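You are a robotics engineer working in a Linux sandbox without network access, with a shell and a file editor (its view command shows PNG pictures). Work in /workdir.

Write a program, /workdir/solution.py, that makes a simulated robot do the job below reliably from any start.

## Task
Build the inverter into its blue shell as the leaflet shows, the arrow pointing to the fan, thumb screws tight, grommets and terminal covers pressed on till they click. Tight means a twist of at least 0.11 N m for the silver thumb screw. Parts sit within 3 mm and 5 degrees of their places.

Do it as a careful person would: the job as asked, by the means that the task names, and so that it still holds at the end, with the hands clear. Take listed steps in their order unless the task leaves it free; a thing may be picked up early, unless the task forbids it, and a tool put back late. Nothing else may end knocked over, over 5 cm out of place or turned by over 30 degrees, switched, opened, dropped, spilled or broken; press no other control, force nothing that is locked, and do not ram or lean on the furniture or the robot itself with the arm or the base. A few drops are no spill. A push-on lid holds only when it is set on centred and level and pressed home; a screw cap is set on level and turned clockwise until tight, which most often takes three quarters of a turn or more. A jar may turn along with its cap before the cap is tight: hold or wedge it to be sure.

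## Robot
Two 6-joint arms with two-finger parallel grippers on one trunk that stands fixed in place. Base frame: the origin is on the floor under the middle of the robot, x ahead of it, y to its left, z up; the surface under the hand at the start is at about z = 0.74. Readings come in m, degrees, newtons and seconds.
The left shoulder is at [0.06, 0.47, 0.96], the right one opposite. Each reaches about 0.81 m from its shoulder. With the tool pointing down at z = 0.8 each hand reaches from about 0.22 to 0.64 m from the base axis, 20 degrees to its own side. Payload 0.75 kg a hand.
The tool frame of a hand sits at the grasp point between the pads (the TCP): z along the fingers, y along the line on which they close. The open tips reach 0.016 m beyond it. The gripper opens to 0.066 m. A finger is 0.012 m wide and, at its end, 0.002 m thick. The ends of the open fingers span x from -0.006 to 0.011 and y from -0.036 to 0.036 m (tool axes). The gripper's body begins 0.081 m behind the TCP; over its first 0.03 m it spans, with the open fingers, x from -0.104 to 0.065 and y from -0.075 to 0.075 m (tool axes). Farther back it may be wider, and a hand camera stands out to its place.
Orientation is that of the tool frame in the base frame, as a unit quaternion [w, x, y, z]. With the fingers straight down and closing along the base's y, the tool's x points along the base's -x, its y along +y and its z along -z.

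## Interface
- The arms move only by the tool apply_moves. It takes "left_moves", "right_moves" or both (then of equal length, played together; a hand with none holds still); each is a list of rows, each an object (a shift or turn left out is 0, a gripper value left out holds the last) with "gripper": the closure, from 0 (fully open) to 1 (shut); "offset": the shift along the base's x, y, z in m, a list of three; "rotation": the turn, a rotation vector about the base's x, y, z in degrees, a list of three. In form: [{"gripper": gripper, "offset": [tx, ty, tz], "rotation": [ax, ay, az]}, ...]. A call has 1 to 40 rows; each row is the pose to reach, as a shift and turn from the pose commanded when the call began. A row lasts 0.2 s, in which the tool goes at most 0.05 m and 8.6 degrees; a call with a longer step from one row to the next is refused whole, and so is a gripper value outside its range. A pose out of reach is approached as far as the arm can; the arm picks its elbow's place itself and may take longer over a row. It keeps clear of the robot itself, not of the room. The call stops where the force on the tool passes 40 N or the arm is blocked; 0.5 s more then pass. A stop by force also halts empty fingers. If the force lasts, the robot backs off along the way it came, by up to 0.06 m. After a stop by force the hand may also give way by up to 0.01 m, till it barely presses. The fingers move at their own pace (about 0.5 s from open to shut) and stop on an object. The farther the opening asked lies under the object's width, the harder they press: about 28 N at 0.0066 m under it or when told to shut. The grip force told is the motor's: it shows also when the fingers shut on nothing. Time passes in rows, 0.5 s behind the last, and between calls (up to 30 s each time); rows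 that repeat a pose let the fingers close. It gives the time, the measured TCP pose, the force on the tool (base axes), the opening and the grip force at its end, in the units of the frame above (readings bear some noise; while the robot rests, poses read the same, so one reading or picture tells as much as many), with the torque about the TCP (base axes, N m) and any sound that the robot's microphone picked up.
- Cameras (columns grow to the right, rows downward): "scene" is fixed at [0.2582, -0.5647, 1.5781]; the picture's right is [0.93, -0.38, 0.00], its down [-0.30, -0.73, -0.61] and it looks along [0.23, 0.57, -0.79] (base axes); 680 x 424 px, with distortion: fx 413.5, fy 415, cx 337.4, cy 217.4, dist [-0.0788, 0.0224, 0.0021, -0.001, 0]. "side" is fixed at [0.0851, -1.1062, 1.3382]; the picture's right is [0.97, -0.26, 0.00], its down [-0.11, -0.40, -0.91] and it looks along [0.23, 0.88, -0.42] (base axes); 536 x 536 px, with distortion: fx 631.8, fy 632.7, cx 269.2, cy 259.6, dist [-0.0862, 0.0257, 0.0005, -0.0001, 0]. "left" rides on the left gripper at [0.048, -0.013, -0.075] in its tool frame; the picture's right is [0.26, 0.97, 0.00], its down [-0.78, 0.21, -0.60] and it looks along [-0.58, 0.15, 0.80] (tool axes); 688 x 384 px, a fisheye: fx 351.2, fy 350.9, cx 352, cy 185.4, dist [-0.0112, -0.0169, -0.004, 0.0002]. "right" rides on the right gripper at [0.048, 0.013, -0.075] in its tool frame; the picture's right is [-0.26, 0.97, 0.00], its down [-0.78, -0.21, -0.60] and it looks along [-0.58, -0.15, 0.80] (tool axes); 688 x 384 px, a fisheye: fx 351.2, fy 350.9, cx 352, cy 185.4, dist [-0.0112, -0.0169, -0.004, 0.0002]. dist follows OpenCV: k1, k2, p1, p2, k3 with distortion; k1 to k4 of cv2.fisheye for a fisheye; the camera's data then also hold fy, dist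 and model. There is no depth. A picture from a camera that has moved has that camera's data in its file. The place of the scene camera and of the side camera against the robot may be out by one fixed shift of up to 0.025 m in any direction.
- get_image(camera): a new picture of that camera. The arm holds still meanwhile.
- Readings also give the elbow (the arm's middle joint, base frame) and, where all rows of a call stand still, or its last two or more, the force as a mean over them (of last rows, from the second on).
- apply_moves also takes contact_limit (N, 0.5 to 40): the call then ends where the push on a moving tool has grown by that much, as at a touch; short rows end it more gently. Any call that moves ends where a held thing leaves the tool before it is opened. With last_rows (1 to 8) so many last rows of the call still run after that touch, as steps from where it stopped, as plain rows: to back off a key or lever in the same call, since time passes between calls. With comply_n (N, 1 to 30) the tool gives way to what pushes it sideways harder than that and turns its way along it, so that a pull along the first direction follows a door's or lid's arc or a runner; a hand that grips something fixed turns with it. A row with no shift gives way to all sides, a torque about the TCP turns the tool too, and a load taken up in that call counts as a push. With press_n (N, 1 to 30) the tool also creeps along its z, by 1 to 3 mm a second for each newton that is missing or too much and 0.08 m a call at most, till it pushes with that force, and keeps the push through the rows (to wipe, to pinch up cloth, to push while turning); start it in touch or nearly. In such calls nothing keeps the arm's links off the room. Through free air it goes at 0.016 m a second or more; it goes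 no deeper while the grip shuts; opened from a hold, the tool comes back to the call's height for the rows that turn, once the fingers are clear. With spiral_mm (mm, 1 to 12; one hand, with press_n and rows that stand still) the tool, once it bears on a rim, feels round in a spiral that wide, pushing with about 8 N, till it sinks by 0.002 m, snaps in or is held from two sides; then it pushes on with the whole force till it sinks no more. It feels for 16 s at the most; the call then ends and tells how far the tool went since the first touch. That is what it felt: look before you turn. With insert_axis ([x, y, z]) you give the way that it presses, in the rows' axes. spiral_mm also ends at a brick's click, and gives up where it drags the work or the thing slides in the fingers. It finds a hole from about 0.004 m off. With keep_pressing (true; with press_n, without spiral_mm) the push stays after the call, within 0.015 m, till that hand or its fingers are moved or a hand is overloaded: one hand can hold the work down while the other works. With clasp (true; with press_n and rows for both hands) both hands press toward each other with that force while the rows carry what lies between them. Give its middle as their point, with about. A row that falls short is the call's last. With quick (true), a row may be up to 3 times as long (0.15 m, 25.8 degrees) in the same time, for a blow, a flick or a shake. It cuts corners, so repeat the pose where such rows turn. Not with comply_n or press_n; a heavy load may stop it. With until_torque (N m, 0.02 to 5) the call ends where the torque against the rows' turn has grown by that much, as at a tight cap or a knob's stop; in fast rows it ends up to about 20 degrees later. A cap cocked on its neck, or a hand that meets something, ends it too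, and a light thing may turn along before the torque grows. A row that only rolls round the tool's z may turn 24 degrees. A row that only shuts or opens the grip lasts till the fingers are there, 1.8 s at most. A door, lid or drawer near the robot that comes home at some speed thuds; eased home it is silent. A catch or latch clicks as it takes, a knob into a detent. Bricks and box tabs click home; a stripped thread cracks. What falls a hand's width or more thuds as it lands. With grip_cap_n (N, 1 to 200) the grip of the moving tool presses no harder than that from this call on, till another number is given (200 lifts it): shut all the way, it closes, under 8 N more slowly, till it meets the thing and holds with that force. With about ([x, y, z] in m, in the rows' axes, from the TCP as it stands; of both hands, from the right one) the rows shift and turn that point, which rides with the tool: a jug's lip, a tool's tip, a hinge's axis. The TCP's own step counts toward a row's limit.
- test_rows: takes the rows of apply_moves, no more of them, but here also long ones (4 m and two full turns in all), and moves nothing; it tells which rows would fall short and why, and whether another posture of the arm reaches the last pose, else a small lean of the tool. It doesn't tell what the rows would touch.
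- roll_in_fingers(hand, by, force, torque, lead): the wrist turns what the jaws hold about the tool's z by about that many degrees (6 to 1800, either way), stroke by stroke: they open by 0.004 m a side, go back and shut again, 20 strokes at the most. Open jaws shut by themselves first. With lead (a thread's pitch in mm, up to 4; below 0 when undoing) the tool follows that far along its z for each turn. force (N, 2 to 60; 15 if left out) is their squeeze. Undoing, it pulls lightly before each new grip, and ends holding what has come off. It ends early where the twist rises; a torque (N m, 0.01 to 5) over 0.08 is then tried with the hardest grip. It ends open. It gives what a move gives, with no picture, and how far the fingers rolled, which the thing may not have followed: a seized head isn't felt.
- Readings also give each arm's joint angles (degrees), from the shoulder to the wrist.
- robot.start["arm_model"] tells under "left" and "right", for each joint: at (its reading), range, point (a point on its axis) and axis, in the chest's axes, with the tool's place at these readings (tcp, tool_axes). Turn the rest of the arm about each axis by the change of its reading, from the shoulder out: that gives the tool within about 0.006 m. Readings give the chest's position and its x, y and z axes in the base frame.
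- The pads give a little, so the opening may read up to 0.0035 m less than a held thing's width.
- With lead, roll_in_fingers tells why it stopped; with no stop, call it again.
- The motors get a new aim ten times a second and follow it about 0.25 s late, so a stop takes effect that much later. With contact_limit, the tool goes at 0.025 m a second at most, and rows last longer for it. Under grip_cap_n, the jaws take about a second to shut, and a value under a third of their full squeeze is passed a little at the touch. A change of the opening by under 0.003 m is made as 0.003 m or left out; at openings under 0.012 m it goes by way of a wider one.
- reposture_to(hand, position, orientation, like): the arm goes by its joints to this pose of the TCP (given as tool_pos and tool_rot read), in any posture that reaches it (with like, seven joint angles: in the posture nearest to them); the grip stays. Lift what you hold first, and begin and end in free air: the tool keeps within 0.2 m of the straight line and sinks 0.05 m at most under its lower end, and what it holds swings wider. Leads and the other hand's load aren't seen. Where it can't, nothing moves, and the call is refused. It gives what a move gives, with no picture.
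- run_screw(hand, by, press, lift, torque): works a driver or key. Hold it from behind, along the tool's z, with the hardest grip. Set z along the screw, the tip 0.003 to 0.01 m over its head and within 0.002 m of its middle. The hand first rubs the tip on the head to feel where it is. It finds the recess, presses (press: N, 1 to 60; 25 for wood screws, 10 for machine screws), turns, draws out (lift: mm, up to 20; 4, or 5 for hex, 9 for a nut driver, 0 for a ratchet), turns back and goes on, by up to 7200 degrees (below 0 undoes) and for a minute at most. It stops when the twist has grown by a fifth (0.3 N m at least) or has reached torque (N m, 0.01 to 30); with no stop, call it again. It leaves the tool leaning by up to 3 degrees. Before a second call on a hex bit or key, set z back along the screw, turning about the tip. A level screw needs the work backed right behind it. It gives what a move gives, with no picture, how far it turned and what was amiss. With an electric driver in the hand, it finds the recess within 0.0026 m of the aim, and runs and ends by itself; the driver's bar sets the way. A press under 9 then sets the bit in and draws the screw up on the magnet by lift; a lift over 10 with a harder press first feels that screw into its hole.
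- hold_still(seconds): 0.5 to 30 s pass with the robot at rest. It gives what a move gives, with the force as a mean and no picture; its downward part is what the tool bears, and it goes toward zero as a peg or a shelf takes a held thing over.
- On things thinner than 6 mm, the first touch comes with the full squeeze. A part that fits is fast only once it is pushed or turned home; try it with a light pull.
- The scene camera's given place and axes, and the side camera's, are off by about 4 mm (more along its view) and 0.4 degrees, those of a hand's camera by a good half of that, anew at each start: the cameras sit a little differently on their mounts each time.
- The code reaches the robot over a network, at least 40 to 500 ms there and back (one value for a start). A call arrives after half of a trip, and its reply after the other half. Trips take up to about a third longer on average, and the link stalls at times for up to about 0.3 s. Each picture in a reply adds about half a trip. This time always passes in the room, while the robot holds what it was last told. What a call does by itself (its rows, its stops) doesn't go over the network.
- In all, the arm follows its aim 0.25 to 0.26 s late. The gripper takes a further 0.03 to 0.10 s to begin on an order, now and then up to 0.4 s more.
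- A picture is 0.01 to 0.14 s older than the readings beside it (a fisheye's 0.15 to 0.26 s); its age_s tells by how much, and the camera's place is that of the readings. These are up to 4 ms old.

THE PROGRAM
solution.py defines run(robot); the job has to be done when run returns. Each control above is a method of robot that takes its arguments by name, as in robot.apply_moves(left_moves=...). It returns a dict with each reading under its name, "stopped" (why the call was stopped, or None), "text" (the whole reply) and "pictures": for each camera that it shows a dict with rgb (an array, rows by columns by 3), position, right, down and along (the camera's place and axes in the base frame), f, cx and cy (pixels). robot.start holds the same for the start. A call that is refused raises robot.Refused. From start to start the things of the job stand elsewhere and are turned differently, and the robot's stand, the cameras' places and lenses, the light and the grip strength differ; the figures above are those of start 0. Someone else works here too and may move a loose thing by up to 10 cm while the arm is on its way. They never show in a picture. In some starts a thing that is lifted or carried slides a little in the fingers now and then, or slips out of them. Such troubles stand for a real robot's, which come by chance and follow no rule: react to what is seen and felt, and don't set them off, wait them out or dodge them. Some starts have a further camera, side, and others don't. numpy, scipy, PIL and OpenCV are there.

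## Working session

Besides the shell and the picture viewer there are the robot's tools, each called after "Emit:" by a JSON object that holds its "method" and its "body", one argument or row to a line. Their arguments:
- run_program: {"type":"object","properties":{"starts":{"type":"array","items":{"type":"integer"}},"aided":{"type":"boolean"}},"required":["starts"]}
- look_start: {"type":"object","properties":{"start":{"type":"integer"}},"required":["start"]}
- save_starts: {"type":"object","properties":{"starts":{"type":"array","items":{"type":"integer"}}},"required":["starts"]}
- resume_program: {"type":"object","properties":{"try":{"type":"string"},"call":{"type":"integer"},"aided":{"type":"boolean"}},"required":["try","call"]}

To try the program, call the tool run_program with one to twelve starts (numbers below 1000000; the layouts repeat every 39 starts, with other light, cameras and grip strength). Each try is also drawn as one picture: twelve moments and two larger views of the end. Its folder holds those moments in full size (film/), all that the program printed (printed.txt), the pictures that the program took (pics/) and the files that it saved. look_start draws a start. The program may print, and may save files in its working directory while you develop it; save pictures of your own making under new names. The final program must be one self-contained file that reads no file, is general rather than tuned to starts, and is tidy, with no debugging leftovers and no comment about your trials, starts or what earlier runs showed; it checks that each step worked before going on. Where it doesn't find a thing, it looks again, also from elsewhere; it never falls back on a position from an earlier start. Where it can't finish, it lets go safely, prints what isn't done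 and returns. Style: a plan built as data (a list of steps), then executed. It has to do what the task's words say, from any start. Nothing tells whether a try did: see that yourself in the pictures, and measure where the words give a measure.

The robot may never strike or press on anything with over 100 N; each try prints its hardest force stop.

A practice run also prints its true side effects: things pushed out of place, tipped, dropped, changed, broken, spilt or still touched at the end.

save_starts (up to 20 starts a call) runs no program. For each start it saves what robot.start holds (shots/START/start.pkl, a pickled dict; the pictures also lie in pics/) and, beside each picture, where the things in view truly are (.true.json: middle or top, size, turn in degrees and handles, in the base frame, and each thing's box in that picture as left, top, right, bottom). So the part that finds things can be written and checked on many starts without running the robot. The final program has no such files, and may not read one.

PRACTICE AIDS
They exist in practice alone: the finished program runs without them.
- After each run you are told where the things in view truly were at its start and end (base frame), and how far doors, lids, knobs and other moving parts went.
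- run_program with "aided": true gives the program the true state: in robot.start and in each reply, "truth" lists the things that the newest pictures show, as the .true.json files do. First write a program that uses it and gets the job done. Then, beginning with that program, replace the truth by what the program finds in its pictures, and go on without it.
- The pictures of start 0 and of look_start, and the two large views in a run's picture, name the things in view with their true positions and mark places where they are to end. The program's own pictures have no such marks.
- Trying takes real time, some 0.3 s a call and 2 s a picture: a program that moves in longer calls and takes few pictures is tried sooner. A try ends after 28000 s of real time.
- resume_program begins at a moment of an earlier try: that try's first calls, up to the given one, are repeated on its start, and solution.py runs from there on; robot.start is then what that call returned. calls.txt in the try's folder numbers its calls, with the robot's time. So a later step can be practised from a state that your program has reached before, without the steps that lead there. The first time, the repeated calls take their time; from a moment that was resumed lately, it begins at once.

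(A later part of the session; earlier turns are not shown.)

```bash
cd /workdir && cat src/j_find.py src/k_survey.py
```

```text
# ---------------------------------------------------------------- finding things in pictures

Match = namedtuple("Match", "score gain T rest")
TELLING = ("yellow", "red", "copper", "brass")


class Chart:
    """A grid on a level of the base frame, onto which pictures are laid as if seen from above."""

    def __init__(self, centre, half, step):
        self.step = step
        x, y = (c + step * np.arange(-round(h / step), round(h / step) + 1) for c, h in zip(centre, np.ones(2) * half))
        self.points = np.stack([*np.meshgrid(x, y, indexing="ij"), np.full((len(x), len(y)), centre[2])], -1).astype(np.float32)

    def cells(self, points):
        return (points[..., :2] - self.points[0, 0, :2]) / self.step

    def lay(self, view, hidden=(), rim=3 * MM):
        """Where the grid falls in a picture, and what each cell is worth: less from afar, nothing where a `hidden` shape covers or shades it."""
        eye = view.T[:3, 3]
        uv = view.project(self.points)
        height = eye[2] - self.points[0, 0, 2]
        covered = np.zeros(uv.shape[:2], np.uint8)
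        for shape, T in hidden:
            for solid in shape.solids:
                corners = apply(T, solid.corners)
                rays = np.vstack([corners, corners * (1, 1, 0) + TABLE * Z]) - eye
                shadow = self.cells(eye - rays * height / np.minimum(rays[:, 2:], -0.03))
                cv2.fillConvexPoly(covered, cv2.convexHull(shadow[:, ::-1].round().astype(np.int32)), 1)
        covered = cv2.dilate(covered, np.ones((2 * round(rim / self.step) + 1,) * 2))
        worth = view.sample(view.clear, uv) * (1 - covered) * (height ** 2 / ((self.points - eye) ** 2).sum(axis=-1)) ** 2
        return uv, np.float32(worth)

    def blur(self, image, width):
        return cv2.GaussianBlur(image, (0, 0), width / self.step)

    def share(self, views, paint, hidden=()):
        """How much of each cell has a paint, over all pictures."""
        total = weight = np.float32(0)
        for view in views:
            uv, worth = self.lay(view, hidden)
            if worth.max() > 0.05:
                total, weight = total + worth * view.sample(view.shows(paint), uv) / 255, weight + worth
        return total / (weight + 0.05) + np.zeros(self.points.shape[:2], np.float32)

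    def peaks(self, image, apart, count):
        """The places of the highest values."""
        image, found = image.copy(), []
        for _ in range(count):
            i, j = np.unravel_index(image.argmax(), image.shape)
            if image[i, j] > 0.05:
                found.append(self.points[i, j].astype(float))
                cv2.circle(image, (int(j), int(i)), round(apart / self.step), 0, -1)
        return found


def evidence(view, paint, uv):
    """For (1) or against (-1) a paint at some pixels. Bare bench speaks against it most."""
    like, bench = (view.sample(view.shows(p), uv) / np.float32(255) for p in (paint, "bench"))
    return like - (1 - like) * (0.25 + 0.75 * bench)


def match(views, shape, rests, at, hidden=()):
    """The resting pose near a point in which a shape best explains the best few pictures, or None."""
    step = float(np.clip(shape.radius / 18, 0.8 * MM, 5 * MM))
    margin = round((0.45 * shape.radius + 4 * MM) / step)
    chart = Chart(at, 1.25 * shape.radius + margin * step, step)
    inner = (slice(margin, -margin),) * 2
    laid = [(view, *chart.lay(view, hidden, 0)) for view in views if norm(view.T[:3, 3] - at) < 0.45]
    laid = [(view.T[:3, 3], worth, {p: worth * evidence(view, p, uv) for p in set(shape.paints) - {"", "any"}})
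            for view, uv, worth in sorted(laid, key=lambda one: -one[2][inner].sum())[:3]]
    points, best = chart.points[inner], None
    for rest in rests if laid else ():
        for T in spins(np.eye(4), rest.turns):
            T = shift(at[0], at[1], TABLE) @ T @ rest.T
            T[:2, 3] += at[:2] - apply(T, shape.middle)[:2]
            gain, most = 0, 0
            for eye, worth, votes in laid:
                solid = shape.cast(apply(inv(T), eye), unit(points.reshape(-1, 3) - eye) @ T[:3, :3])[1]
                paints = shape.paints[solid].reshape(points.shape[:2])
                stencils = {p: np.float32(paints == p) * (3 if p in TELLING and p != shape.paints[0] else 1) for p in votes}
                own = sum(cv2.matchTemplate(votes[p], stencils[p], cv2.TM_CCORR) for p in votes)
                gain = gain + (own + 3 * cv2.dilate(own, np.ones((2 * round(1.6 * MM / step) + 1,) * 2))) / 4
                most = most + cv2.matchTemplate(worth + np.float32(0.05), sum(stencils.values()), cv2.TM_CCORR)
            i, j = np.unravel_index(gain.argmax(), gain.shape)
            if best is None or gain[i, j] * step ** 2 > best.gain:
                best = Match(gain[i, j] / most[i, j], gain[i, j] * step ** 2, shift((i - margin) * step, (j - margin) * step) @ T, rest)
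    return best


def without_lines(image, length):
    """An image less the straight streaks in it that are at least so many cells long."""
    streaks, half = 0, length // 2
    for angle in np.radians(np.arange(0, 180, 12)):
        end = np.round(half * np.array([np.cos(angle), np.sin(angle)])).astype(int)
        line = cv2.line(np.zeros((2 * half + 1,) * 2, np.uint8), (half - end).tolist(), (half + end).tolist(), 1)
        streaks = np.maximum(streaks, cv2.morphologyEx(image, cv2.MORPH_OPEN, line))
    return image - streaks


def search(views, kind, centre, half, hidden=(), count=1):
    """The best matches for a kind of thing within an area, the best first."""
    size, found = kind.shape.radius, []
    chart = Chart(np.r_[centre[:2], TABLE + apply(kind.rests[0].T, kind.shape.middle)[2]], half, np.clip(size / 8, 1.5 * MM, 6 * MM))
    share = chart.blur(chart.share(views, kind.shape.paints[0], hidden), size / 8)
    if kind.small:
        share = without_lines(share, round(3.5 * size / chart.step))
    share = chart.blur(cv2.morphologyEx(share, cv2.MORPH_OPEN, np.ones((1 + round(7 * MM / chart.step),) * 2)), size / 3)
    matches = [match(views, kind.shape, kind.rests, spot, hidden) for spot in chart.peaks(share, 1.2 * size, count + 1 + 3 * (size < 0.04))]
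    for one in sorted(filter(None, matches), key=lambda m: -m.gain * max(m.score, 0)):
        if all(norm((one.T - other.T)[:2, 3]) > 0.9 * size for other in found):
            found.append(one)
    return found


def largest_patch(mask):
    count, labels, stats, _ = cv2.connectedComponentsWithStats(np.uint8(mask))
    return labels == 1 + stats[1:, cv2.CC_STAT_AREA].argmax() if count > 1 else None


def find_bounds(views):
    """Where the bench ends, as a flat shape of what lies round it, and where the leaflet stands; each with its pose."""
    chart = Chart((0.52, 0, TABLE), (0.38, 0.75), 4 * MM)
    top = largest_patch(cv2.morphologyEx(np.uint8(chart.share(views, "bench") > 0.5), cv2.MORPH_OPEN, np.ones((4, 4))))
    if top is None:
        raise Trouble("the bench is not to be seen")
    x, y = (np.where(top, chart.points[..., k], np.nan) / MM for k in (0, 1))
    near = np.percentile(np.nanmin(x[:, top.any(axis=0)], axis=0), 25)
    rows = y[top.any(axis=1)][3:90]
    right, left = np.percentile(np.nanmin(rows, axis=1), 8), np.percentile(np.nanmax(rows, axis=1), 85)
    bounds = [(Shape([box(*sides, (-1, 0), "any") for sides in (
        ((0, near), (-900, 900)), ((0, 1000), (-900, right)), ((0, 1000), (left, 900)))], 20.0), shift(z=TABLE))]
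    paper = (chart.share(views, "paper", bounds) > 0.4) & (chart.points[..., 0] > near * MM + 0.3)
    paper = largest_patch(cv2.morphologyEx(np.uint8(paper), cv2.MORPH_CLOSE, np.ones((5, 5))))
    if paper is not None and paper.sum() > 100:
        corners = cv2.approxPolyDP(cv2.convexHull(chart.points[paper][:, :2].copy()), 0.012, True)[:, 0]
        sides = [(a, b) for a, b in zip(corners, np.roll(corners, -1, axis=0)) if abs(wrap(heading(b - a) + 90)) < 30]
        for a, b in sorted(sides, key=lambda side: -norm(side[1] - side[0]))[:1]:
            bounds.append((leaflet(), flat(*(a + b) / 2, heading(b - a) + 90)))
    return bounds


# ---------------------------------------------------------------- looking over the bench

TOUR = [(0.28, 0.46), (0.28, 0.26), (0.28, 0.06), (0.47, 0.06), (0.47, 0.26), (0.47, 0.46), (0.65, 0.4), (0.65, 0.22), (0.63, 0.04)]
WHOLE_BENCH = (0.48, 0.0), (0.31, 0.58)


def calibrate(cell):
    """Find how each camera sits on its hand, and park the arms."""
    for arm in cell.arms:
        seen = arm.sight_fingers(cell.robot.start["pictures"][arm.side])
        arm.swing_to(PARKED)
        if not (seen or arm.sight_fingers(arm.picture())):
            raise Trouble("the %s camera does not show its fingers" % arm.side)


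def tour(cell):
    """Pictures of the whole bench, from each hand over its own half."""
    views = []
    for arm, (x, y) in itertools.product(cell.arms, TOUR):
        with suppress(Blind):
            views.append(cell.look_at((x, -y * arm.chain.sense, TABLE), 0.25, arms=[arm]))
    return views


def revisit(cell, views, things):
    """Measure things in earlier pictures, which also tells better where those were taken from."""
    present = [arm.reply for arm in cell.arms]
    for view in views:
        view.arm.read(view.reply)
        cell.measure_in(view, things)
    for arm, reply in zip(cell.arms, present):
        arm.read(reply)
    for view in views:
        view.T = view.arm.chain.forward(view.q + view.arm.joints.offset) @ view.arm.camera.T


def known(cell, kind):
    """What is not to be mistaken for a kind of thing: all that has been found, but for what it may lie on, and what is round the bench."""
    under = cell.all(STRIP) if kind.small else cell.all(STAND) if kind in (LINER, PAD) else cell.all(RACK) if kind in (FAN, OUTLET) else []
    return cell.scenery(under)[:-1] + ([] if kind in (LOWER, UPPER) else cell.bounds[:1])


def oriented(views, kind, T):
    """A pose or its reverse, whichever the pictures show the thing's marks for."""
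    def marks(T):
        places, half, paint = kind.marks
        return sum(Chart(p, half * MM, MM).share(views, paint).mean() for p in apply(T, np.array(places) * MM))

    return max(spins(T, 2), key=marks) if kind.marks else T


def inspect(cell, thing, kind, spot):
    """Look closely whether a lost thing lies at a spot, and how; from another side too if one picture leaves doubt."""
    views, strip = [], cell.one(STRIP)
    rests = thing.kind.rests if strip.shape.depth(apply(inv(strip.pose), [spot]))[0] < 0 else kind.rests
    with suppress(Blind):
        while len(views) < 2:
            views.append(cell.look_at(spot, 0.14 + 0.8 * kind.shape.radius, unlike=views[0] if views else None))
            found = match(views, kind.shape, rests, spot, known(cell, thing.kind))
            if found is None or found.score < kind.sure:
                continue
            thing.lie(oriented(views, kind, found.T), found.rest, 2, 10)
            if thing.haunts and not kind.small and thing.kind is not LOWER:
                thing.loosen(thing.leeway([0, 0, 4], [5, 5, 0]))
            cell.measure_in(views[-1], cell.riders(thing), [thing])
            doubtful = len(views) == 1 and found.score < 0.65
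            if max([fit.cover for fit in views[-1].fits.values()], default=0) > kind.least + (0.3 if doubtful else 0.1):
                return
            thing.lose()
            thing.haunts.pop()


def find(cell, views, kind, centre, half):
    """Look for the lost things of a kind in an area of some pictures. Tells whether all have been found."""
    lost = [t for t in cell.all(kind) if t.lost]
    whole = replace(kind, shape=joined(cell.riders(lost[0])), rests=kind.rests[:1] if kind is SCREW else kind.rests)
    for found in search(views, whole, centre, half, known(cell, kind), len(lost)):
        if lost and found.score > kind.sure / 2:
            inspect(cell, lost[0], whole, apply(found.T, kind.shape.middle))
            lost = [t for t in lost if t.lost]
    return not lost


def seek(cell, thing):
    """Find a lost thing again: near where it last was, or else anywhere on the bench. Tells whether it was found."""
    views = []
    for spot in [np.r_[haunt[:2], TABLE] for haunt in thing.haunts[:-3:-1]]:
        for k in range(2):
            with suppress(Blind):
                views.append(cell.look_at(spot, 0.26, unlike=views[-1] if k and views else None))
                if find(cell, views, thing.kind, spot, 0.13):
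                    return True
    return find(cell, views + tour(cell), thing.kind, *WHOLE_BENCH)


def survey(cell):
    """Find all things: the large ones, by which the cameras are placed, then the small ones."""
    views = tour(cell)
    for kinds in ((LOWER, UPPER, LINER), (BOARD, FAN, OUTLET, RACK, STAND, STRIP)):
        cell.bounds = find_bounds(views)
        things = [cell.add(kind) for kind in kinds]
        for thing in filter(lambda thing: thing.lost, things * 2):
            held = {RACK: FAN, STAND: LINER}.get(thing.kind)
            area = (cell.one(held).middle, 0.08) if held else WHOLE_BENCH
            for found in search(views, thing.kind, *area, known(cell, thing.kind))[:1]:
                if found.score > thing.kind.sure:
                    thing.lie(oriented(views, thing.kind, found.T), found.rest, 10, 5)
        revisit(cell, views, things)
        for thing in things:
            if not (thing.lost or thing.kind in (RACK, STAND) or any(thing in view.fits for view in views)):
                thing.lose()
    for kind in (PAD, RED_COVER, BLACK_COVER, GROMMET, SCREW):
        for _ in range(kind.count):
            cell.add(kind)
    for kind in dict.fromkeys(thing.kind for thing in cell.things if thing.lost and thing.kind not in (RACK, STAND)):
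        with suppress(Trouble):
            find(cell, views, kind, *WHOLE_BENCH)
```

```bash
cd /workdir && cat src/l_ways.py && cat src/g_world.py
```

```text
# ---------------------------------------------------------------- choosing grasps, and sites at which to change them

@dataclass(frozen=True)
class Entry:
    """The `heights` at which a part may catch on its way in, and how true its `lead` must be there (`slack`, in mm and degrees).

    `rubs` are the forces and reaches with which it may be worked free. A narrow `hole` is looked for on its own.
    """
    heights: tuple
    hover: float
    lead: np.ndarray
    slack: tuple
    rubs: tuple = ((2, 1.5), (3.5, 2), (5, 2.5), (6.5, 3))
    hole: Face = None


def screw_entry(mouth, radius, neck):
    """For a screw whose tip enters a hole, and passes its narrowest place, when the screw is that high (mm) over its place."""
    return Entry((neck * MM,), 0.02, shift(z=-0.0175), (0.3, 0.3, 1.2, 1.5, 1.5, 9), ((1, 0.8), (1.5, 1.1), (2, 1.5)),
                 Face(radius, mouth - 17.5, hole=True))


Site = namedtuple("Site", "T fee host entry rest seat", defaults=[None])  # T: a part's pose there; fee: the cost of a stop there on the way
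Leg = namedtuple("Leg", "thing arm grasp pick site place")  # pick, place: the part's poses, spun to suit the grasp
FLAT_ENTRY = Entry((0.0,), 0.03, np.eye(4), (3, 3, 1.2, 1.5, 1.5, 8), rubs=())
STRIP_ENTRY = screw_entry(10, 2.5, 10)


class Floor(Chart):
    """How much free bench there is round each spot."""

    def __init__(self, scenery):
        super().__init__((0.52, 0, TABLE), (0.42, 0.7), 2 * MM)
        free = np.pad(np.ones(np.subtract(self.points.shape[:2], 2), np.uint8), 1)
        for shape, T in scenery:
            for solid in shape.solids:
                cv2.fillConvexPoly(free, cv2.convexHull(self.cells(apply(T, solid.corners))[:, ::-1].round().astype(np.int32)), 0)
        self.room = cv2.distanceTransform(free, cv2.DIST_L2, 5) * self.step

    def clearance(self, shape, poses):
        """How far a shape keeps from all else in each of many poses."""
        found = []
        for some in np.array_split(poses, 1 + len(poses) // 1000):
            cells = self.cells(shape.footprint @ some[:, :2, :3].transpose(0, 2, 1) + some[:, None, :2, 3]) + 0.5
            found.append(self.room.ravel()[np.ravel_multi_index(cells.astype(int).T, self.room.shape, "clip")].min(axis=0))
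        return np.concatenate(found)


def level_poses(xs, ys, yaws):
    poses = np.tile([flat(0, 0, yaw) for yaw in yaws], (len(xs), len(ys), 1, 1, 1))
    poses[..., 0, 3], poses[..., 1, 3] = xs[:, None, None], ys[:, None]
    return poses.reshape(-1, 4, 4)


def reach_costs(cell, grasps, poses):
    """What it costs to work at each pose of a part, for each arm and each grasp."""
    if len(poses) > 1 and len(poses) * len(grasps) > 30000:
        return np.vstack([reach_costs(cell, grasps, some) for some in np.array_split(poses, 2)])
    tools = poses[..., None, :, :] @ np.array([g.T for g in grasps])
    tools[..., 2, 3] += 0.025
    leaning = (np.arccos(np.clip(-tools[..., 2, 2], -1, 1)) / 1.0) ** 2 + np.array([g.cost for g in grasps]) / 2
    return np.stack([effort(arm, tools) + leaning for arm in cell.arms], axis=-2)


def slant(grasp):
    """By how many degrees a grasp leans about its closing line; above zero, the camera comes over the part's top."""
    return round(np.degrees(np.arctan2(grasp.T[2, 0], -grasp.T[2, 2])))


def crowding(grasp, at, scenery, out=0.025 * Z):
    """The cost of what stands near the open hand on a part at a pose, and on its ways from there; infinite if it touches."""
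    T, (jaws, body) = at @ grasp.T, hand(grasp.opening)
    least = 0.006
    for away in (0 * Z, out / 3, out, -0.008 * T[:3, 2], -0.02 * T[:3, 2], -0.04 * T[:3, 2]):
        least = room([jaws], pose(away) @ T, scenery, least)
        if least < 0.0005:
            return np.inf
    behind = room([body], T, scenery, 0.012)
    return np.inf if behind < 0 else ((0.006 - least) / 0.005) ** 2 + ((0.012 - behind) / 0.012) ** 2


def roomy(kind, seat):
    """Where the open hand must have room on a part that is built in. The liner is let go with the fingers nearly shut."""
    return shift(z=0.03) @ seat if kind is LINER else seat


def resting_sites(cell, things):
    """Where a part may be put down for a while: on the free bench, and a screw in the strip."""
    kind, sites = things[0].kind, []
    moving = cell.riders(things[0]) if len(things) == 1 else ()
    floor = Floor(cell.scenery(moving) + cell.bounds)
    tipped = kind.small and kind is not SCREW and any(t.rest and t.rest.lying for t in things)
    for rest in [] if kind in (FAN, OUTLET) else kind.rests[:1 + tipped]:
        yaws = [0] if rest.turns == 1 else range(0, 360 if rest.lying else 360 // kind.sides, 30)
        apart = 0.035 if rest.lying else 0.025
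        poses = level_poses(np.arange(0.225, 0.66, apart), np.arange(-0.4, 0.41, apart), yaws) @ rest.T
        sites += [Site(T, 2 + max(0, 1 - free / 0.05) + rest.lying, cell.bench, FLAT_ENTRY, rest)
                  for T, free in zip(poses, floor.clearance(kind.shape, poses)) if free > 0.012]
    for x, _ in STRIP_HOLES[:4] if kind is SCREW else ():
        T = cell.one(STRIP).pose @ shift(x * MM, 0, 0.0215)
        if all(norm((t.pose - T)[:2, 3]) > 0.012 for t in cell.things if t.kind.small):
            sites.append(Site(T, 3, cell.one(STRIP), STRIP_ENTRY, kind.rests[1]))
    return sites


class Relay:
    """The ways by which the hands may get one of some like parts from where it lies to other sites, in one leg or more.

    `cost` has a row for each pose at each site, the parts' own sites first, and a column for each arm and grasp.
    """

    def __init__(self, cell, things, sites, slants=(-90, 90), rough=False):
        self.cell, self.things, self.kind = cell, things, things[0].kind
        self.sites = [Site(t.pose, np.inf, None, None, t.rest) for t in things] + sites
        self.grasps, self.vetted = self.kind.rough_grasps if rough else self.kind.grasps, set()
        like = {lying: self.kind.alike(np.eye(4), lying) for lying in (False, True)}
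        poses = [site.T @ like[bool(site.rest and site.rest.lying)] for site in self.sites]
        counts = [len(p) for p in poses]
        self.poses, self.first = np.vstack(poses), np.cumsum([0] + counts[:-1])
        self.site = np.repeat(np.arange(len(counts)), counts)
        self.fees = np.array([site.fee for site in self.sites])
        cost = reach_costs(cell, self.grasps, self.poses)
        for k, grasp in enumerate(self.grasps):
            corners = apply(grasp.T, np.vstack([shape.hull for shape, _ in hand(grasp.opening)]))
            cost[(self.poses[:, 2, :3] @ corners.T).min(axis=1) + self.poses[:, 2, 3] < TABLE - 0.0006, :, k] = np.inf
            if not slants[0] <= slant(grasp) <= slants[1]:
                cost[np.repeat([site.rest is None for site in self.sites], counts), :, k] = np.inf
        self.cost = cost

    def vet(self, row, k):
        """Count in what stands in the way of a grasp at a row's pose. Tells whether that had not been done yet."""
        if (row, k) in self.vetted:
            return False
        self.vetted.add((row, k))
        index, at = self.site[row], self.poses[row]
        site, thing = self.sites[index], self.things[min(index, len(self.things) - 1)]
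        scenery = self.cell.scenery(self.cell.riders(thing) if site.host is None or len(self.things) == 1 else ())
        at, out = (roomy(self.kind, at), at[:3, 2]) if site.rest is None else (at, Z)
        self.cost[row, :, k] += crowding(self.grasps[k], at, scenery, self.kind.rise * out)
        return True

    def spread(self):
        """The least costs of getting a part to each row and into each grasp, and whence it comes in each case."""
        cost = self.cost.reshape(len(self.poses), -1)
        at = np.where(np.arange(len(self.sites)) < len(self.things), 0.0, np.inf)
        for _ in range(4):
            taking = at[self.site, None] + cost
            source, held = taking.argmin(axis=0), taking.min(axis=0)
            leaving = held + cost
            column, arrived = leaving.argmin(axis=1), leaving.min(axis=1)
            at = np.minimum(at, np.minimum.reduceat(arrived, self.first) + self.fees)
        return arrived, column, held, source

    def holds(self, vetted):
        """What it costs to have a part in each arm's hand in each grasp."""
        for row, k in np.argwhere(np.isfinite(self.cost[self.site < len(self.things)]).any(axis=1)) if vetted else ():
            self.vet(row, k)
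        return self.spread()[2].reshape(2, -1)

    def way(self, prices):
        """The cost and the legs of the best way to a site, given a price for ending at each."""
        prices = np.r_[np.full(len(self.things), np.inf), prices][self.site]
        for _ in range(1500):
            arrived, column, _, source = self.spread()
            row = (arrived + prices).argmin()
            total, legs = (arrived + prices)[row], []
            while np.isfinite(total) and (not legs or self.site[legs[0][0]] >= len(self.things)):
                if legs:
                    rows = np.flatnonzero(self.site == self.site[legs[0][0]])
                    row = rows[arrived[rows].argmin()]
                legs.insert(0, (source[column[row]], row, *divmod(column[row], len(self.grasps))))
            if not any([self.vet(row, k) for start, end, _, k in legs for row in (start, end)]):
                return total, [Leg(self.things[self.site[legs[0][0]]], self.cell.arms[arm], self.grasps[k], self.poses[start],
                                   self.sites[self.site[end]], self.poses[end]) for start, end, arm, k in legs]
        return np.inf, []


# ---------------------------------------------------------------- what is known of where things are

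class Belief:
    """The joint covariance of the errors of all frames (an extended Kalman filter)."""

    def __init__(self):
        self.frames, self.P = [], np.zeros((0, 0))

    def learn(self, slope, before, change, after):
        """Take in that a twist with this slope and the covariance `before` was found to be `change`, within `after`."""
        gain = self.P @ slope.T @ np.linalg.inv(before)
        self.P = self.P - gain @ (before - after) @ gain.T
        self.P = (self.P + self.P.T) / 2
        for frame, step in zip(self.frames, (gain @ change).reshape(-1, 6)):
            frame.correct(step)


class Frame:
    """An uncertain pose `T` in a parent frame, or in the base frame. Its error is a twist in its own axes."""

    def __init__(self, belief, parent, T, spread):
        self.belief, self.parent, self.T = belief, parent, T
        self.slot = slice(len(belief.P), len(belief.P) + 6)
        belief.frames.append(self)
        belief.P = block_diag(belief.P, spread)

    @property
    def pose(self):
        return self.parent.pose @ self.T if self.parent else self.T

    def slope(self, against=None):
        """How the errors of all frames show in this one's pose, or in its pose against another frame."""
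        H = adjoint(inv(self.T)) @ self.parent.slope() if self.parent else np.zeros((6, len(self.belief.P)))
        H[:, self.slot] += np.eye(6)
        return H - adjoint(inv(self.pose) @ against.pose) @ against.slope() if against else H

    def spread(self, against=None):
        H = self.slope(against)
        return H @ self.belief.P @ H.T

    def correct(self, step):
        self.T = self.T @ untwist(step)

    def loosen(self, spread, kept=1.0):
        """Let the frame have moved by `spread`, keeping only a share of its earlier error."""
        P = self.belief.P
        P[self.slot] *= kept
        P[:, self.slot] *= kept
        P[self.slot, self.slot] += spread

    def put(self, parent, T, spread):
        self.parent, self.T = parent, T
        self.loosen(spread, 0.0)

    def attach(self, parent):
        """From now on ride with another frame."""
        A = np.eye(len(self.belief.P))
        A[self.slot] = self.slope(parent)
        self.belief.P = A @ self.belief.P @ A.T
        self.T = inv(parent.pose) @ self.pose if parent else self.pose
        self.parent = parent


class Joints(Frame):
    """The tool's pose by the joints' readings `q`, each of which is off by an unknown `offset`."""

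    def __init__(self, belief, chain, q):
        super().__init__(belief, None, None, np.diag(np.array([1.0, 0.5, 0.7, 2.5, 1.2, 2.5]) ** 2))
        self.chain, self.q, self.offset = chain, q, np.zeros(6)

    @property
    def pose(self):
        return self.chain.forward(self.q + self.offset)

    def slope(self, against=None):
        H = np.zeros((6, len(self.belief.P)))
        H[:, self.slot] = adjoint(pose(R=self.pose[:3, :3].T)) @ self.chain.jacobian(self.q + self.offset)
        return H

    def correct(self, step):
        self.offset = self.offset + step


class Thing(Frame):
    """`rest` tells how a thing lies while it is loose, `seat` where in the case it has been built in; `haunts` are places where it was."""

    def __init__(self, belief, kind):
        super().__init__(belief, None, shift(z=-1), doubt(0, 0))
        self.kind, self.shape, self.name = kind, kind.shape, kind.name
        self.rest = self.seat = None
        self.haunts = []
        self.watched = True

    @property
    def lost(self):
        return self.rest is None and self.parent is None

    @property
    def middle(self):
        return apply(self.pose, self.shape.middle)

    def leeway(self, mm, degrees):
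        """A covariance in the thing's own axes from spreads along and about the base's axes."""
        spread = carried(pose(R=self.pose[:3, :3].T), doubt(mm, degrees))
        if self.kind.small:
            spread[5], spread[:, 5] = 0, 0
        return spread

    def play(self):
        """How far a touch may have shifted the thing."""
        if self.parent:
            return doubt([0.5, 0.5, 1.5], [2, 2, 0]) if self.kind.small else doubt([1.5, 1.5, 0.7], [1.2, 0.7, 1])
        return self.leeway([6, 6, 0], [0, 0, 10 if self.kind.small else 3])

    def lie(self, T, rest, mm, degrees):
        """Take the thing to rest about here, give or take a shift on the bench and a turn about the vertical."""
        self.parent, self.T, self.rest = None, T, rest
        self.loosen(self.leeway([mm, mm, rest.rise], [rest.lean, rest.lean, degrees]), 0.0)

    def lose(self):
        self.haunts, self.rest, self.seat = self.haunts + [self.middle], None, None
        self.put(None, shift(z=-1), doubt(0, 0))

    def respin(self, S):
        """Turn the thing's frame by a turn under which it looks the same."""
        P, A = self.belief.P, adjoint(inv(S))
        P[self.slot] = A @ P[self.slot]
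        P[:, self.slot] = P[:, self.slot] @ A.T
        self.T = self.T @ S


def measure(view, frame, shape, hidden_by=(), least=0.4, floor=doubt(0.15, 0.12), jolt=None):
    """Fit a shape where its frame is believed to be, and learn from the fit if that is a good one.

    `jolt` is a covariance by which the frame may have moved unnoticed. Returns the fit, and whether it was believed.
    """
    view.T = view.frame.pose
    guess, slope = frame.pose, frame.slope(view.frame)
    spread = slope @ frame.belief.P @ slope.T + floor
    points, depth = shape.corners[::max(1, len(shape.corners) // 24)], 0
    if isinstance(shape, Face):  # a rim's size is not seen well enough to tell how far away it is
        ray = np.r_[unit(apply(inv(guess), view.T[:3, 3]) - shape.middle), 0, 0, 0]
        depth = np.outer(ray, ray) * 0.005 ** 2
        spread = spread + depth

    def fit_within(spread):
        sway = np.sqrt([np.trace(carried(shift(*-p), spread - depth)[:3, :3]) for p in points])
        pixels = np.median(sway * view.f[0] / np.linalg.norm(apply(guess, points) - view.T[:3, 3], axis=1))
        return fit_shape(view, shape, guess, spread, [r for r in (40, 28, 20, 14, 10) if r < 2.5 * pixels] + [6, 4, 2, 2], hidden_by)

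    def surprise(fit):
        change = twist(inv(guess) @ fit.T)
        return change @ np.linalg.solve(spread, change)

    fit = fit_within(spread)
    if jolt is not None and (fit.cover < 0.85 or surprise(fit) > 14):
        other = fit_within(spread + jolt)
        if other.cover > max(least, fit.cover + (-0.03 if surprise(fit) > 14 else 0.08)) and other.seen > 0.7 * fit.seen:
            frame.loosen(jolt)
            fit, spread = other, spread + jolt
    believed = fit.cover >= least and fit.seen >= 12 and surprise(fit) < 30
    if believed:
        frame.belief.learn(slope, spread, twist(inv(guess) @ fit.T), fit.spread)
        view.T = view.frame.pose
    return fit, believed
```

```bash
cd /workdir && cat mock.py exp/hook.py; cat exp/skip.txt; sed -n 1,60p src/c_view.py
```

```text
"""mock.py START [fault-rate]: run solution.py on an ideal robot, with no real vision, to catch plain errors"""
import os,sys,pickle,types,time,tempfile
os.environ["OMP_NUM_THREADS"]=os.environ["OPENBLAS_NUM_THREADS"]="1"
sys.path.insert(0,'/workdir'); S=int(sys.argv[1]); RATE=float(sys.argv[2]) if len(sys.argv)>2 else 0
import dry; ref=dry.make(S); os.makedirs('/tmp/mock',exist_ok=True); os.chdir('/tmp/mock')
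src=open('/workdir/solution.py').read(); cutat=src.find('import pickle,time as _time'); G={'__name__':'sol'}
exec(compile(src[:cutat] if cutat>0 else src,'solution.py','exec'),G)
import numpy as np
g=types.SimpleNamespace(**G); rng=np.random.default_rng(S); KIND={k.name:k for k in G.values() if isinstance(k,g.Kind)}; ST={}
class Robot:
    class Refused(Exception): pass
    def __init__(s):
        s.start=pickle.load(open(f'/workdir/shots/{S}/start.pkl','rb')); s.t=0; s.ch={k:g.Chain(k) for k in('left','right')}
        s.q={k:np.delete(s.start[k+'_joint angles'],2) for k in s.ch}; s.cmd={k:s.ch[k].forward(s.q[k]) for k in s.ch}; s.gap={k:66. for k in s.ch}; s.turned=0
    def reply(s,text=''):
        r=dict(time=s.t,stopped=None,text=text,pictures=s.start['pictures'])
        for k,c in s.ch.items():
            T=c.forward(s.q[k]); x,y,z,w=g.Rotation.from_matrix(T[:3,:3]).as_quat()
            r.update({k+'_tool_pos':T[:3,3],k+'_tool_rot':[w,x,y,z],k+'_joint angles':np.insert(s.q[k],2,0),k+'_finger_gap':s.gap[k]/1e3,k+'_contact_force':[0,0,0],k+'_moment':[0,0,.16*(s.turned>900)]})
        return r
    def go(s,k,T):
        a=s.ch[k].inverse(T)
        if np.isnan(a[0]): return 'hand out of reach'
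        s.cmd[k]=T; s.q[k]=a+g.lag(s.ch[k],a)[0]+rng.normal(size=6)*.03; return ''
    def apply_moves(s,**kw):
        (key,rows),=[(a,b) for a,b in kw.items() if a.endswith('_moves')]; k=key[:-6]; T0=s.cmd[k]; last=T0; assert 0<len(rows)<=40; q5=s.q[k][5]
        for r in rows:
            T=g.pose(T0[:3,3]+r['offset'],g.untwist(np.r_[0,0,0,np.radians(r['rotation'])])[:3,:3]@T0[:3,:3]); v=g.twist(g.inv(last)@T); last=T
            assert g.norm(v[:3])<=.05 and np.degrees(g.norm(v[3:]))<=(24 if g.norm(v[:5])<1e-3 else 8.6),v
        text=s.go(k,T); s.t+=.2*len(rows)+.8
        if s.gap[k]<15: s.turned+=abs(s.q[k][5]-q5)*(len(rows)<20 and g.norm(T[:3,3]-T0[:3,3])<.001)
        if 'gripper' in rows[-1]: s.gap[k]=66*(1-rows[-1]['gripper']); s.gap[k]=s.gap[k] or ST.get('w',0)
        f=sys._getframe(); names=[]
        while f: names.append(f.f_code.co_name); f=f.f_back
        if 'stand_screw' in names: s.turned=0
        if 'press' in names and 'poke' in names: text+='heard a click'
        r=s.reply(text)
        if rng.random()<RATE: r['stopped']='stopped by chance'; s.cmd[k]=s.ch[k].forward(s.q[k]-g.lag(s.ch[k],s.q[k])[0])
        return r
    def reposture_to(s,hand,position,orientation,like):
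        w,x,y,z=orientation; s.t+=3; return s.reply(s.go(hand,g.pose(position,g.Rotation.from_quat([x,y,z,w]).as_matrix())))
    def get_image(s,camera): s.t+=.5; return s.reply()
def survey(cell):
    for t in ref.things:
        k=KIND[t.name]; cell.add(k).lie(t.pose,k.rests[[r is t.rest for r in t.kind.rests].index(True)],1,1)
    cell.bounds=ref.bounds
def measure(view,frame,shape,*a,**k):
    if getattr(frame,'seat',None) is not None and frame.name=='thumb screw' and R.turned>900: frame.T[2,3]=frame.seat[2,3]
    return g.Fit(frame.pose,1.,100,None),rng.random()>RATE
def find(cell,views,kind,*a):
    for t in cell.all(kind):
        if t.lost: t.lie(*ST[t],1,1)
    return True
def close_in(cell,leg,old=G['close_in']):
    ST['w']=(leg.grasp.width or 14)-.8
    if leg.thing.rest: ST[leg.thing]=leg.thing.pose,leg.thing.rest
    old(cell,leg)
def lose(self,old=g.Thing.lose):
    if self.rest and not self.parent: ST[self]=self.pose,self.rest
    old(self)
def yielding(self,force,point,old=g.Arm.yielding): return old(self,force,point)*.05
def touch_down(self): pass
g.Berth.touch_down=touch_down; LID=[1.5,1.5]
G['find_bore']=lambda *a: np.array([LID.pop()*1e-3 if LID else 2e-4,0,0])
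G.update(fit_shape=lambda v,s,T,*a,**k:g.Fit(T,1.,60,None),survey=survey,measure=measure,find=find,close_in=close_in); g.Thing.lose=lose; g.Arm.yielding=yielding
g.Chart.share=lambda self,*a,**k: np.ones(self.points.shape[:2],np.float32)
def take(self,picture):
    v=g.View(picture); v.arm,v.reply,v.q,v.frame,v.T=self,self.reply,self.q,self.camera,self.camera.pose; v.fingers=g.fingers(13); self.view=v; return v
g.Arm.take=take
if cutat>0:
    exec(compile('\n'*src[:cutat].count('\n')+src[cutat:],'solution.py','exec'),G); G['pickle']=types.SimpleNamespace(dump=lambda *a:0,load=pickle.load); G['LIMIT']=1e9
    if os.environ.get('ALL'): G['SKIP']={}
R=Robot(); t0=time.time(); G['run'](R); print(f'mock {S}: robot {R.t:.0f} s, real {time.time()-t0:.0f} s')
import pickle,time as _time,traceback,glob,sys
np.set_printoptions(linewidth=200,precision=1,suppress=True)
SIX=np.array([1e3,1e3,1e3,57.3,57.3,57.3])
NOTE=['']; COUNT=[0]; LOG=open('log.txt','w'); CALLS={'n':0,'t':0,'truth':[]}; KEEP=True; CELL=[None]
def say(*a): print(*a,file=LOG); LOG.flush()
def note(*a): NOTE[0]=' '.join(str(x) for x in a); say(f'== t={CALLS["t"]:.0f} c={CALLS["n"]} cpu={_time.process_time():.0f}',NOTE[0])
def short(t): return {'lower shell':'low','upper shell':'up','circuit board':'board','thermal pad':'pad','fan end':'fan','outlet end':'out','grommet':'gro','thumb screw':'scr','red cover':'red','black cover':'blk'}.get(t.name,t.name)+(str(CELL[0].all(t.kind).index(t)) if t.kind.count>1 else '')
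def true_near(t):
    key=t.name.split()[-1] if t.kind in(BOARD,PAD,SCREW,RED_COVER,BLACK_COVER) else t.name.split()[0]
    c=[x for x in CALLS['truth'] if key in x['name']]
    if not c: return ''
    x=min(c,key=lambda x:norm(np.array(x['centre'])-t.middle)); return f"true{(np.array(x['centre'])*1e3).round()} y{x['yaw']} t{x['tilt']}"
def true_off(t):
    key=t.name.split()[-1] if t.kind in(BOARD,PAD,SCREW,RED_COVER,BLACK_COVER) else t.name.split()[0]
    c=[x for x in CALLS['truth'] if key in x['name']]; L=[x for x in CALLS['truth'] if 'lower' in x['name']]
    if not c or not L or t.seat is None: return true_near(t)
    x=min(c,key=lambda x:norm(np.array(x['centre'])-t.middle)); L=L[0]
    d=apply(turn(Z,-L['yaw']),np.subtract(x['centre'],L['centre']))+LOWER.shape.middle-apply(t.seat,t.shape.middle)
    return f"TRUEOFF{d*1e3} y{(x['yaw']-L['yaw']+45)%90-45:.0f} t{x['tilt']}"
def where(t): return f'{short(t)}{(t.middle*1e3).round()} y{heading(t.pose[:3,0]):.0f} t{angle_between(t.pose[:3,2],Z):.0f}' if not t.lost else short(t)+' lost'
class Spy:
    def __init__(s,robot): s.r=robot; s.start=robot.start; s.Refused=robot.Refused
    def __getattr__(s,name):
        def call(**k):
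            try: r=getattr(s.r,name)(**k)
            except s.Refused as e: say('   !! REFUSED',name,e); CALLS['n']+=1; raise
            CALLS['n']+=1; CALLS['t']=r.get('time',CALLS['t'])
            if CALLS['t']>LIMIT: raise SystemError('time limit')
            if name=='get_image': CALLS['truth']=r.get('truth',[])
            extra=[l for l in r['text'].split('\n') if l and not l.startswith(('time','left_','right_','left joints','right joints','chest','stops so far','truth'))]
            if extra and name!='get_image': say('   !!',r.get('time'),' | '.join(extra)[:300])
            return r
        return call
def _overlay(view,items,scale=1.5):
    im=cv2.resize((255*(view.rgb[:,:,::-1]/255.)**.75).astype(np.uint8),None,fx=scale,fy=scale,interpolation=cv2.INTER_CUBIC)
    for shape,T,col in items:
        Tc=inv(view.T)@T; P=apply(Tc,shape.samples[shape.outline(inv(Tc)[:3,3]),:3]); uv=((view.pixels(P[P[:,2]>.01])+.5)*scale).astype(int)
        uv=uv[(uv>=0).all(1)&(uv<im.shape[1::-1]).all(1)]; im[uv[:,1],uv[:,0]]=col
    return im
def around(owner,name):
    def deco(f):
        old=getattr(owner,name) if owner else globals()[name]
        new=lambda *a,**k: f(old,*a,**k)
        setattr(owner,name,new) if owner else globals().__setitem__(name,new)
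    return deco
@around(Cell,'observe')
def _(old,self,arm,*a,**k):
    before={t:t.pose for t in self.things}; tool=arm.tool.pose
    v=old(self,arm,*a,**k); COUNT[0]+=1; v.n=COUNT[0]
    def mv(t): return norm((apply(inv(arm.tool.pose)@t.pose,t.shape.middle)-apply(inv(tool)@before[t],t.shape.middle)))*1e3
    say(f' o{COUNT[0]} {arm.side[0]} '+' '.join(f'{short(t)}:{f.cover:.2f}/{mv(t):.1f}' for t,f in v.fits.items())+' | '+' '.join(f'{short(t)}:{f.cover:.2f}({f.seen})' for t,f in v.missed.items() if f.seen>12))
    pickle.dump(dict(T=v.T,M=arm.camera.T,gap=arm.gap,side=arm.side,things=[(t.name,t.pose) for t in self.things],fits=[self.things.index(t) for t in v.fits],missed=[self.things.index(t) for t in v.missed],note=NOTE[0],time=CALLS['t'],tool=arm.tool.pose,load=arm.load and self.things.index(arm.load),pic=CALLS['pic'],greys=arm.greys,truth=CALLS['truth'],bounds=[([o.corners*1e3 for o in sh.solids],T) for sh,T in self.bounds]),open(f'o{COUNT[0]:03d}.pkl','wb'))
    return v
@around(Arm,'take')
def _(old,self,picture): CALLS['pic']=dict(picture,rgb=cv2.imencode('.png',picture['rgb'],[16,1])[1]); return old(self,picture)
N=[0]; NUD=open('nudges.txt','w'); STE=open('steers.txt','w')
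@around(Arm,'settle')
def _(old,self,goal,spot,*a,**k):
    N[0]=0; r=old(self,goal,spot,*a,**k); say(f' s n={N[0]} left={r:.2f}',-twist(inv(self.tool.pose@spot)@goal)*SIX); return r
@around(Arm,'nudge')
def _(old,self,step):
    q=self.q; old(self,step); N[0]+=1; NUD.write(' '.join(f'{x:.3f}' for x in np.r_[N[0],step,self.q-q,self.bias,self.drag])+'\n'); NUD.flush()
@around(Arm,'steer')
def _(old,self,path,gap=None,free=True):
    q=self.q; b=self.bias.copy(); d=self.drag.copy(); old(self,path,gap,free); late=path[-1]-([q]+list(path))[len(path)//2]
    if free: STE.write(self.side+' '+(short(self.load) if self.load else '-')+' '+' '.join(f'{x:.3f}' for x in np.r_[path[-1],late,self.q-path[-1],b,d])+'\n'); STE.flush()
def _trouble(self,*a):
    Exception.__init__(self,*a); say('   TROUBLE',a,'@',' < '.join(f.name for f in traceback.extract_stack()[-2:-14:-1] if f.name not in('_','<lambda>')))
Trouble.__init__=_trouble
@around(None,'search')
def _(old,views,kind,*a):
    r=old(views,kind,*a); say('  search',kind.name,' '.join(f'{m.score:.2f}/{m.gain*1e6:.0f}@{m.T[0,3]:.3f},{m.T[1,3]:.3f}' for m in r)); return r
@around(None,'inspect')
def _(old,cell,thing,kind,spot):
    note('inspect',thing.name,spot*1e3); old(cell,thing,kind,spot); say('  ->',where(thing),true_near(thing))
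@around(None,'oriented')
def _(old,views,kind,T):
    say('  match',kind.name,round(sys._getframe(2).f_locals['found'].score,2)); return old(views,kind,T)
@around(Cell,'measure_in')
def _(old,self,view,things,*a):
    old(self,view,things,*a)
    if sys._getframe(2).f_code.co_name=='inspect': say('  fit',[round(f.cover,2) for f in view.fits.values()],[round(f.cover,2) for f in view.missed.values()])
@around(None,'close_in')
def _(old,cell,leg):
    a=leg.arm; note('take',where(leg.thing),a.side,'tilt',slant(leg.grasp),'w',leg.grasp.width,'q',a.joints_for(leg.pick@leg.grasp.T)); old(cell,leg)
    say('  shut',f'{a.gap:.1f}',twist(inv(leg.thing.pose@leg.grasp.T@TIPS)@a.tool.pose@TIPS)*SIX,where(leg.thing),true_near(leg.thing))
@around(None,'pick')
def _(old,cell,leg):
    old(cell,leg); say('  inhand',f'{leg.arm.gap:.1f}',twist(leg.grasp.T@leg.thing.T)*SIX)
@around(Berth,'approach')
def _(old,self):
    note('bring',short(self.thing),'to','seat' if self.site.seat is not None else 'bench' if self.host is self.cell.bench else 'strip',(self.host.pose@self.place)[:3,3]*1e3,'q',self.arm.joints_for(self.goal(0))); old(self)
def _state(b,tag): say(f'  {tag}',b.off*SIX,'F',b.arm.force,f'gap {b.arm.gap:.1f}')
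@around(Berth,'aim')
def _(old,self):
    p=self.place; old(self); t=self.thing
    say('  aim',twist(inv(p)@self.place)[:2]*1e3,'inhand',twist(self.arm.leg.grasp.T@t.T)*SIX,where(t),true_near(t))
@around(Berth,'enter')
def _(old,self,h): old(self,h); _state(self,f'entered {h}')
@around(Berth,'sink')
def _(old,self,h): r=old(self,h); _state(self,f'sunk {r}'); return r
@around(None,'press')
def _(old,b,home,point,most,*a):
    arm=b.arm; play=arm.play; row=[]
    def spy(*a,**k):
        try: play(*a,**k)
        finally: row.append(f'{arm.force@b.axis:.0f}/{norm(arm.force):.0f}:{1e3*b.axis@(apply(arm.tool.pose,point)-apply(home,point)):.1f}')
    arm.play=spy
    try: return old(b,home,point,most,*a)
    finally: del arm.play; say('  press',most,' '.join(row),b.clicked)
@around(None,'poke')
def _(old,b): note('poke',short(b.thing)); old(b)
@around(Berth,'seen')
def _(old,self):
    r=old(self); say('  result',short(self.thing),r,self.off*SIX,true_off(self.thing)); return r
@around(None,'wind')
def _(old,arm,angle,*a):
    r=old(arm,angle,*a); say(f'  wind {angle:.0f}',' '.join(f'{x:.3f}' for x in r),f'gap {arm.gap:.1f} F',arm.force); return r
@around(None,'take_head')
def _(old,b,angle): r=old(b,angle); say('  head',b.off[:3]*1e3,true_off(b.thing)); return r
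@around(Berth,'rub')
def _(old,self,*a): h=self.off[2]*1e3; old(self,*a); _state(self,f'rub {a[0]} from {h:.1f}')
@around(None,'slide')
def _(old,cell,move):
    note('slide to',move.leg.place[:2,3],round(heading(move.leg.place[:3,0])),len(move.sweep)); old(cell,move); say('  slid',where(move.leg.thing),true_near(move.leg.thing))
@around(None,'seek')
def _(old,cell,thing): note('seek',short(thing)); r=old(cell,thing); say('  sought',where(thing),true_near(thing)); return r
# ---- checkpoints
def _names():
    K=[k for k in globals().values() if isinstance(k,Kind)]; return {k.name:k for k in K},[s for st in PLAN for s in st.seats]
def checkpoint(cell):
    K,seats=_names(); F=cell.belief.frames
    if any(a.load for a in cell.arms): return
    d=dict(P=cell.belief.P,bounds=[([o.corners*1e3 for o in sh.solids],T,sh.spacing*1e3) for sh,T in cell.bounds],count=COUNT[0],skip=MINE,n=CALLS['n'],time=CALLS['t'],
      frames=[(f.T,F.index(f.parent) if f.parent else None) for f in F],
      things=[(t.name,next((i for i,r in enumerate(t.kind.rests) if r is t.rest),None),next((i for i,s in enumerate(seats) if s is t.seat),None),t.watched,t.haunts) for t in cell.things],
      arms=[(a.joints.offset,a.q,a.aim,a.aim_known,a.bias,a.drag,a.greys) for a in cell.arms])
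    pickle.dump(d,open(f'ck{CALLS["n"]:04d}.pkl','wb')); say('CHECKPOINT',CALLS['n'],CALLS['t'])
def restore(cell,d):
    K,seats=_names()
    for name,r,s,w,ls in d['things']:
        t=cell.add(K[name]); t.rest=None if r is None else t.kind.rests[r]; t.seat=None if s is None else seats[s]; t.watched=w; t.haunts=ls
    F=cell.belief.frames
    for f,(T,p) in zip(F,d['frames']): f.T=T; f.parent=None if p is None else F[p]
    for a,x in zip(cell.arms,d['arms']): a.joints.offset,a.joints.q,a.aim,a.aim_known,a.bias,a.drag,a.greys=x
    up=cell.one(UPPER)
    if up.seat is not None: up.T=up.seat@shift(x=twist(inv(up.seat)@up.T)[0]); up.watched=False; cell.one(LOWER).shape=joined([cell.one(LOWER),up])
    cell.belief.P=d['P']; cell.bounds=[(Shape([Solid(o,'any') for o in sh],sp),T) for sh,T,sp in d['bounds']]; COUNT[0]=d['count']; CALLS['n']=d['n']
@around(None,'stand_case')
def _(old,cell,*a): checkpoint(cell); note('plan'); old(cell,*a)
@around(None,'fetch')
def _(old,cell,step): checkpoint(cell); return old(cell,step)
RESUME=[None]
@around(None,'calibrate')
def _(old,cell):
    CELL[0]=cell
    if not RESUME[0]: old(cell)
@around(None,'survey')
def _(old,cell):
    if RESUME[0]: return restore(cell,RESUME[0])
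    old(cell); note('surveyed',' '.join(where(t) for t in cell.things))
SKIP=eval(open('/workdir/exp/skip.txt').read())
@around(None,'carry_out')
def _(old,cell,stances,steps):
    name=steps[0].kind.name
    if name in MINE: return
    if name+'/2' in MINE: steps[0].seats=steps[0].seats[1:3]; steps[0].__dict__.pop('fitting',None)
    TROUBLES[0]=0
    try: old(cell,stances,steps)
    except (Trouble,Enough,cell.robot.Refused) as e: print('FAILED',name,e); say('FAILED',name,e); TROUBLES[0]=-9; clear_away(cell)
    say('STEP',name,f'{CALLS["t"]:.0f}')
class Enough(Exception): pass
TROUBLES=[0]
@around(None,'clear_away')
def _(old,cell):
    TROUBLES[0]+=1
    if TROUBLES[0]>5 and sys._getframe(2).f_code.co_name=='carry_out': raise Enough('enough')
    old(cell)
_print=print
def print(*a,**k):
    if k or not str(a[0]).startswith(('Done','Trying')): _print(*a,**k)
MINE=[]; LIMIT=4600
@around(None,'run')
def _(old,robot):
    if robot.start['time']>0:
        for f in sorted(glob.glob('/workdir/runs/*/ck*.pkl'))[::-1]:
            d=pickle.load(open(f,'rb'))
            if all(np.abs(np.delete(robot.start[s+'_joint angles'],2)-x[1]).max()<.6 for s,x in zip(('left','right'),d['arms'])) and abs(d['time']-robot.start['time'])<3: RESUME[0]=d; say('resumed',f); break
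        else: print('no checkpoint',robot.start['time']); return
        robot.start['pictures']=pickle.load(open('/workdir/shots/0/start.pkl','rb'))['pictures']
    else:
        for s,names in SKIP.items():
            if norm(np.subtract(pickle.load(open(f'/workdir/shots/{s}/start.pkl','rb'))['left_tool_pos'],robot.start['left_tool_pos']))<1e-3: MINE.extend(names)
    if RESUME[0]: MINE.extend(RESUME[0].get('skip',[]))
    try:
        old(Spy(robot)); CALLS['truth']=robot.get_image(camera='scene').get('truth',[])
        for t in CELL[0].things:
            if t.seat is not None: say('FINAL',short(t),true_off(t))
    except Exception: say(traceback.format_exc()); print(traceback.format_exc()[-300:])
    import resource; note('end rss',resource.getrusage(0).ru_maxrss//1024)
@around(None,'find_bore')
def _(old,view,hole,expected):
    r=old(view,hole,expected); e=apply(inv(hole),view.T[:3,3]); say('  bore',r[:2]*1e3,'expected',apply(inv(hole),expected)[:2]*1e3,f'a{angle_between(e,Z):.0f} d{norm(e)*1e3:.0f}'); return r
@around(Berth,'touch_down')
def _(old,self):
    T=self.thing.T; old(self); say('  touch',twist(inv(T)@self.thing.T)[:3]*1e3,where(self.thing),true_near(self.thing))
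{s:['grommet','liner','circuit board','thermal pad','thumb screw/2'] for s in (2,6,21)}|{s:['grommet'] for s in (9,1)}


# ---------------------------------------------------------------- pictures

class View:
    """A picture with its lens; `T` is the camera's pose in the base frame. `greys` gathers what grey looks like to that camera."""

    def __init__(self, picture, greys=None):
        self.rgb = picture["rgb"]
        self.some = self.rgb[2::6, 2::6].reshape(-1, 3) + np.float32(1)
        self.greys = [] if greys is None else greys
        if len(self.greys) < 12:
            self.greys.append(unit(self.grey(np.array([0.95, 1.0, 1.02]), 0.14)))
        self.f = np.array([picture["f"], picture.get("fy", picture["f"])])
        self.c = np.array([picture["cx"], picture["cy"]])
        self.dist = np.array(picture.get("dist", np.zeros(5)), float)
        self.fisheye = picture.get("model") == "fisheye"
        self.size = np.array(self.rgb.shape[1::-1])
        axes = np.c_[picture["right"], picture["down"], picture["along"]]
        self.T = pose(picture["position"], Rotation.from_matrix(axes).as_matrix())
        self.clear, self.paints = np.ones(self.rgb.shape[:2], np.uint8), {}

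    def pixels(self, P):
        """Where points given in the camera's frame fall in the picture."""
        k = self.dist
        if self.fisheye:
            r = np.hypot(P[..., 0], P[..., 1]) + 1e-12
            t = np.arctan2(r, P[..., 2])
            u = np.minimum(t, 1.25) ** 2
            bent = t * (1 + u * (k[0] + u * (k[1] + u * (k[2] + u * k[3]))))
            return P[..., :2] * (bent / r)[..., None] * self.f + self.c
        x, y = np.moveaxis(P[..., :2] / np.maximum(P[..., 2:], 1e-3), -1, 0)
        u = np.minimum(x * x + y * y, 1.5)
        g = 1 + u * (k[0] + u * (k[1] + u * k[4]))
        bent = np.stack([x * g + 2 * k[2] * x * y + k[3] * (u + 2 * x * x),
                         y * g + 2 * k[3] * x * y + k[2] * (u + 2 * y * y)], -1)
        return bent * self.f + self.c

    def rays(self, uv):
        """Unit rays in the camera's frame through pixels."""
        K = np.array([[self.f[0], 0, self.c[0]], [0, self.f[1], self.c[1]], [0, 0, 1]])
        undo = cv2.fisheye.undistortPoints if self.fisheye else cv2.undistortPoints
        xy = undo(np.array(uv, float).reshape(-1, 1, 2), K, self.dist).reshape(-1, 2)
        return unit(np.c_[xy, np.ones(len(xy))])

    def project(self, points):
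        return self.pixels(apply(inv(self.T), points))

    def on_level(self, uv, z):
        """Where the rays through pixels meet the level z."""
        rays = self.rays(uv) @ self.T[:3, :3].T
        return self.T[:3, 3] + rays * ((z - self.T[2, 3]) / np.minimum(rays[:, 2:], -1e-3))

    def sample(self, image, uv):
        uv = np.asarray(uv, np.float32)
        uv = uv if uv.ndim == 3 else uv[None]
        return cv2.remap(image, uv[..., 0], uv[..., 1], cv2.INTER_LINEAR)

    def grey(self, cast, tolerance):
        """The colours of the brighter pixels that are grey under a colour cast."""
```

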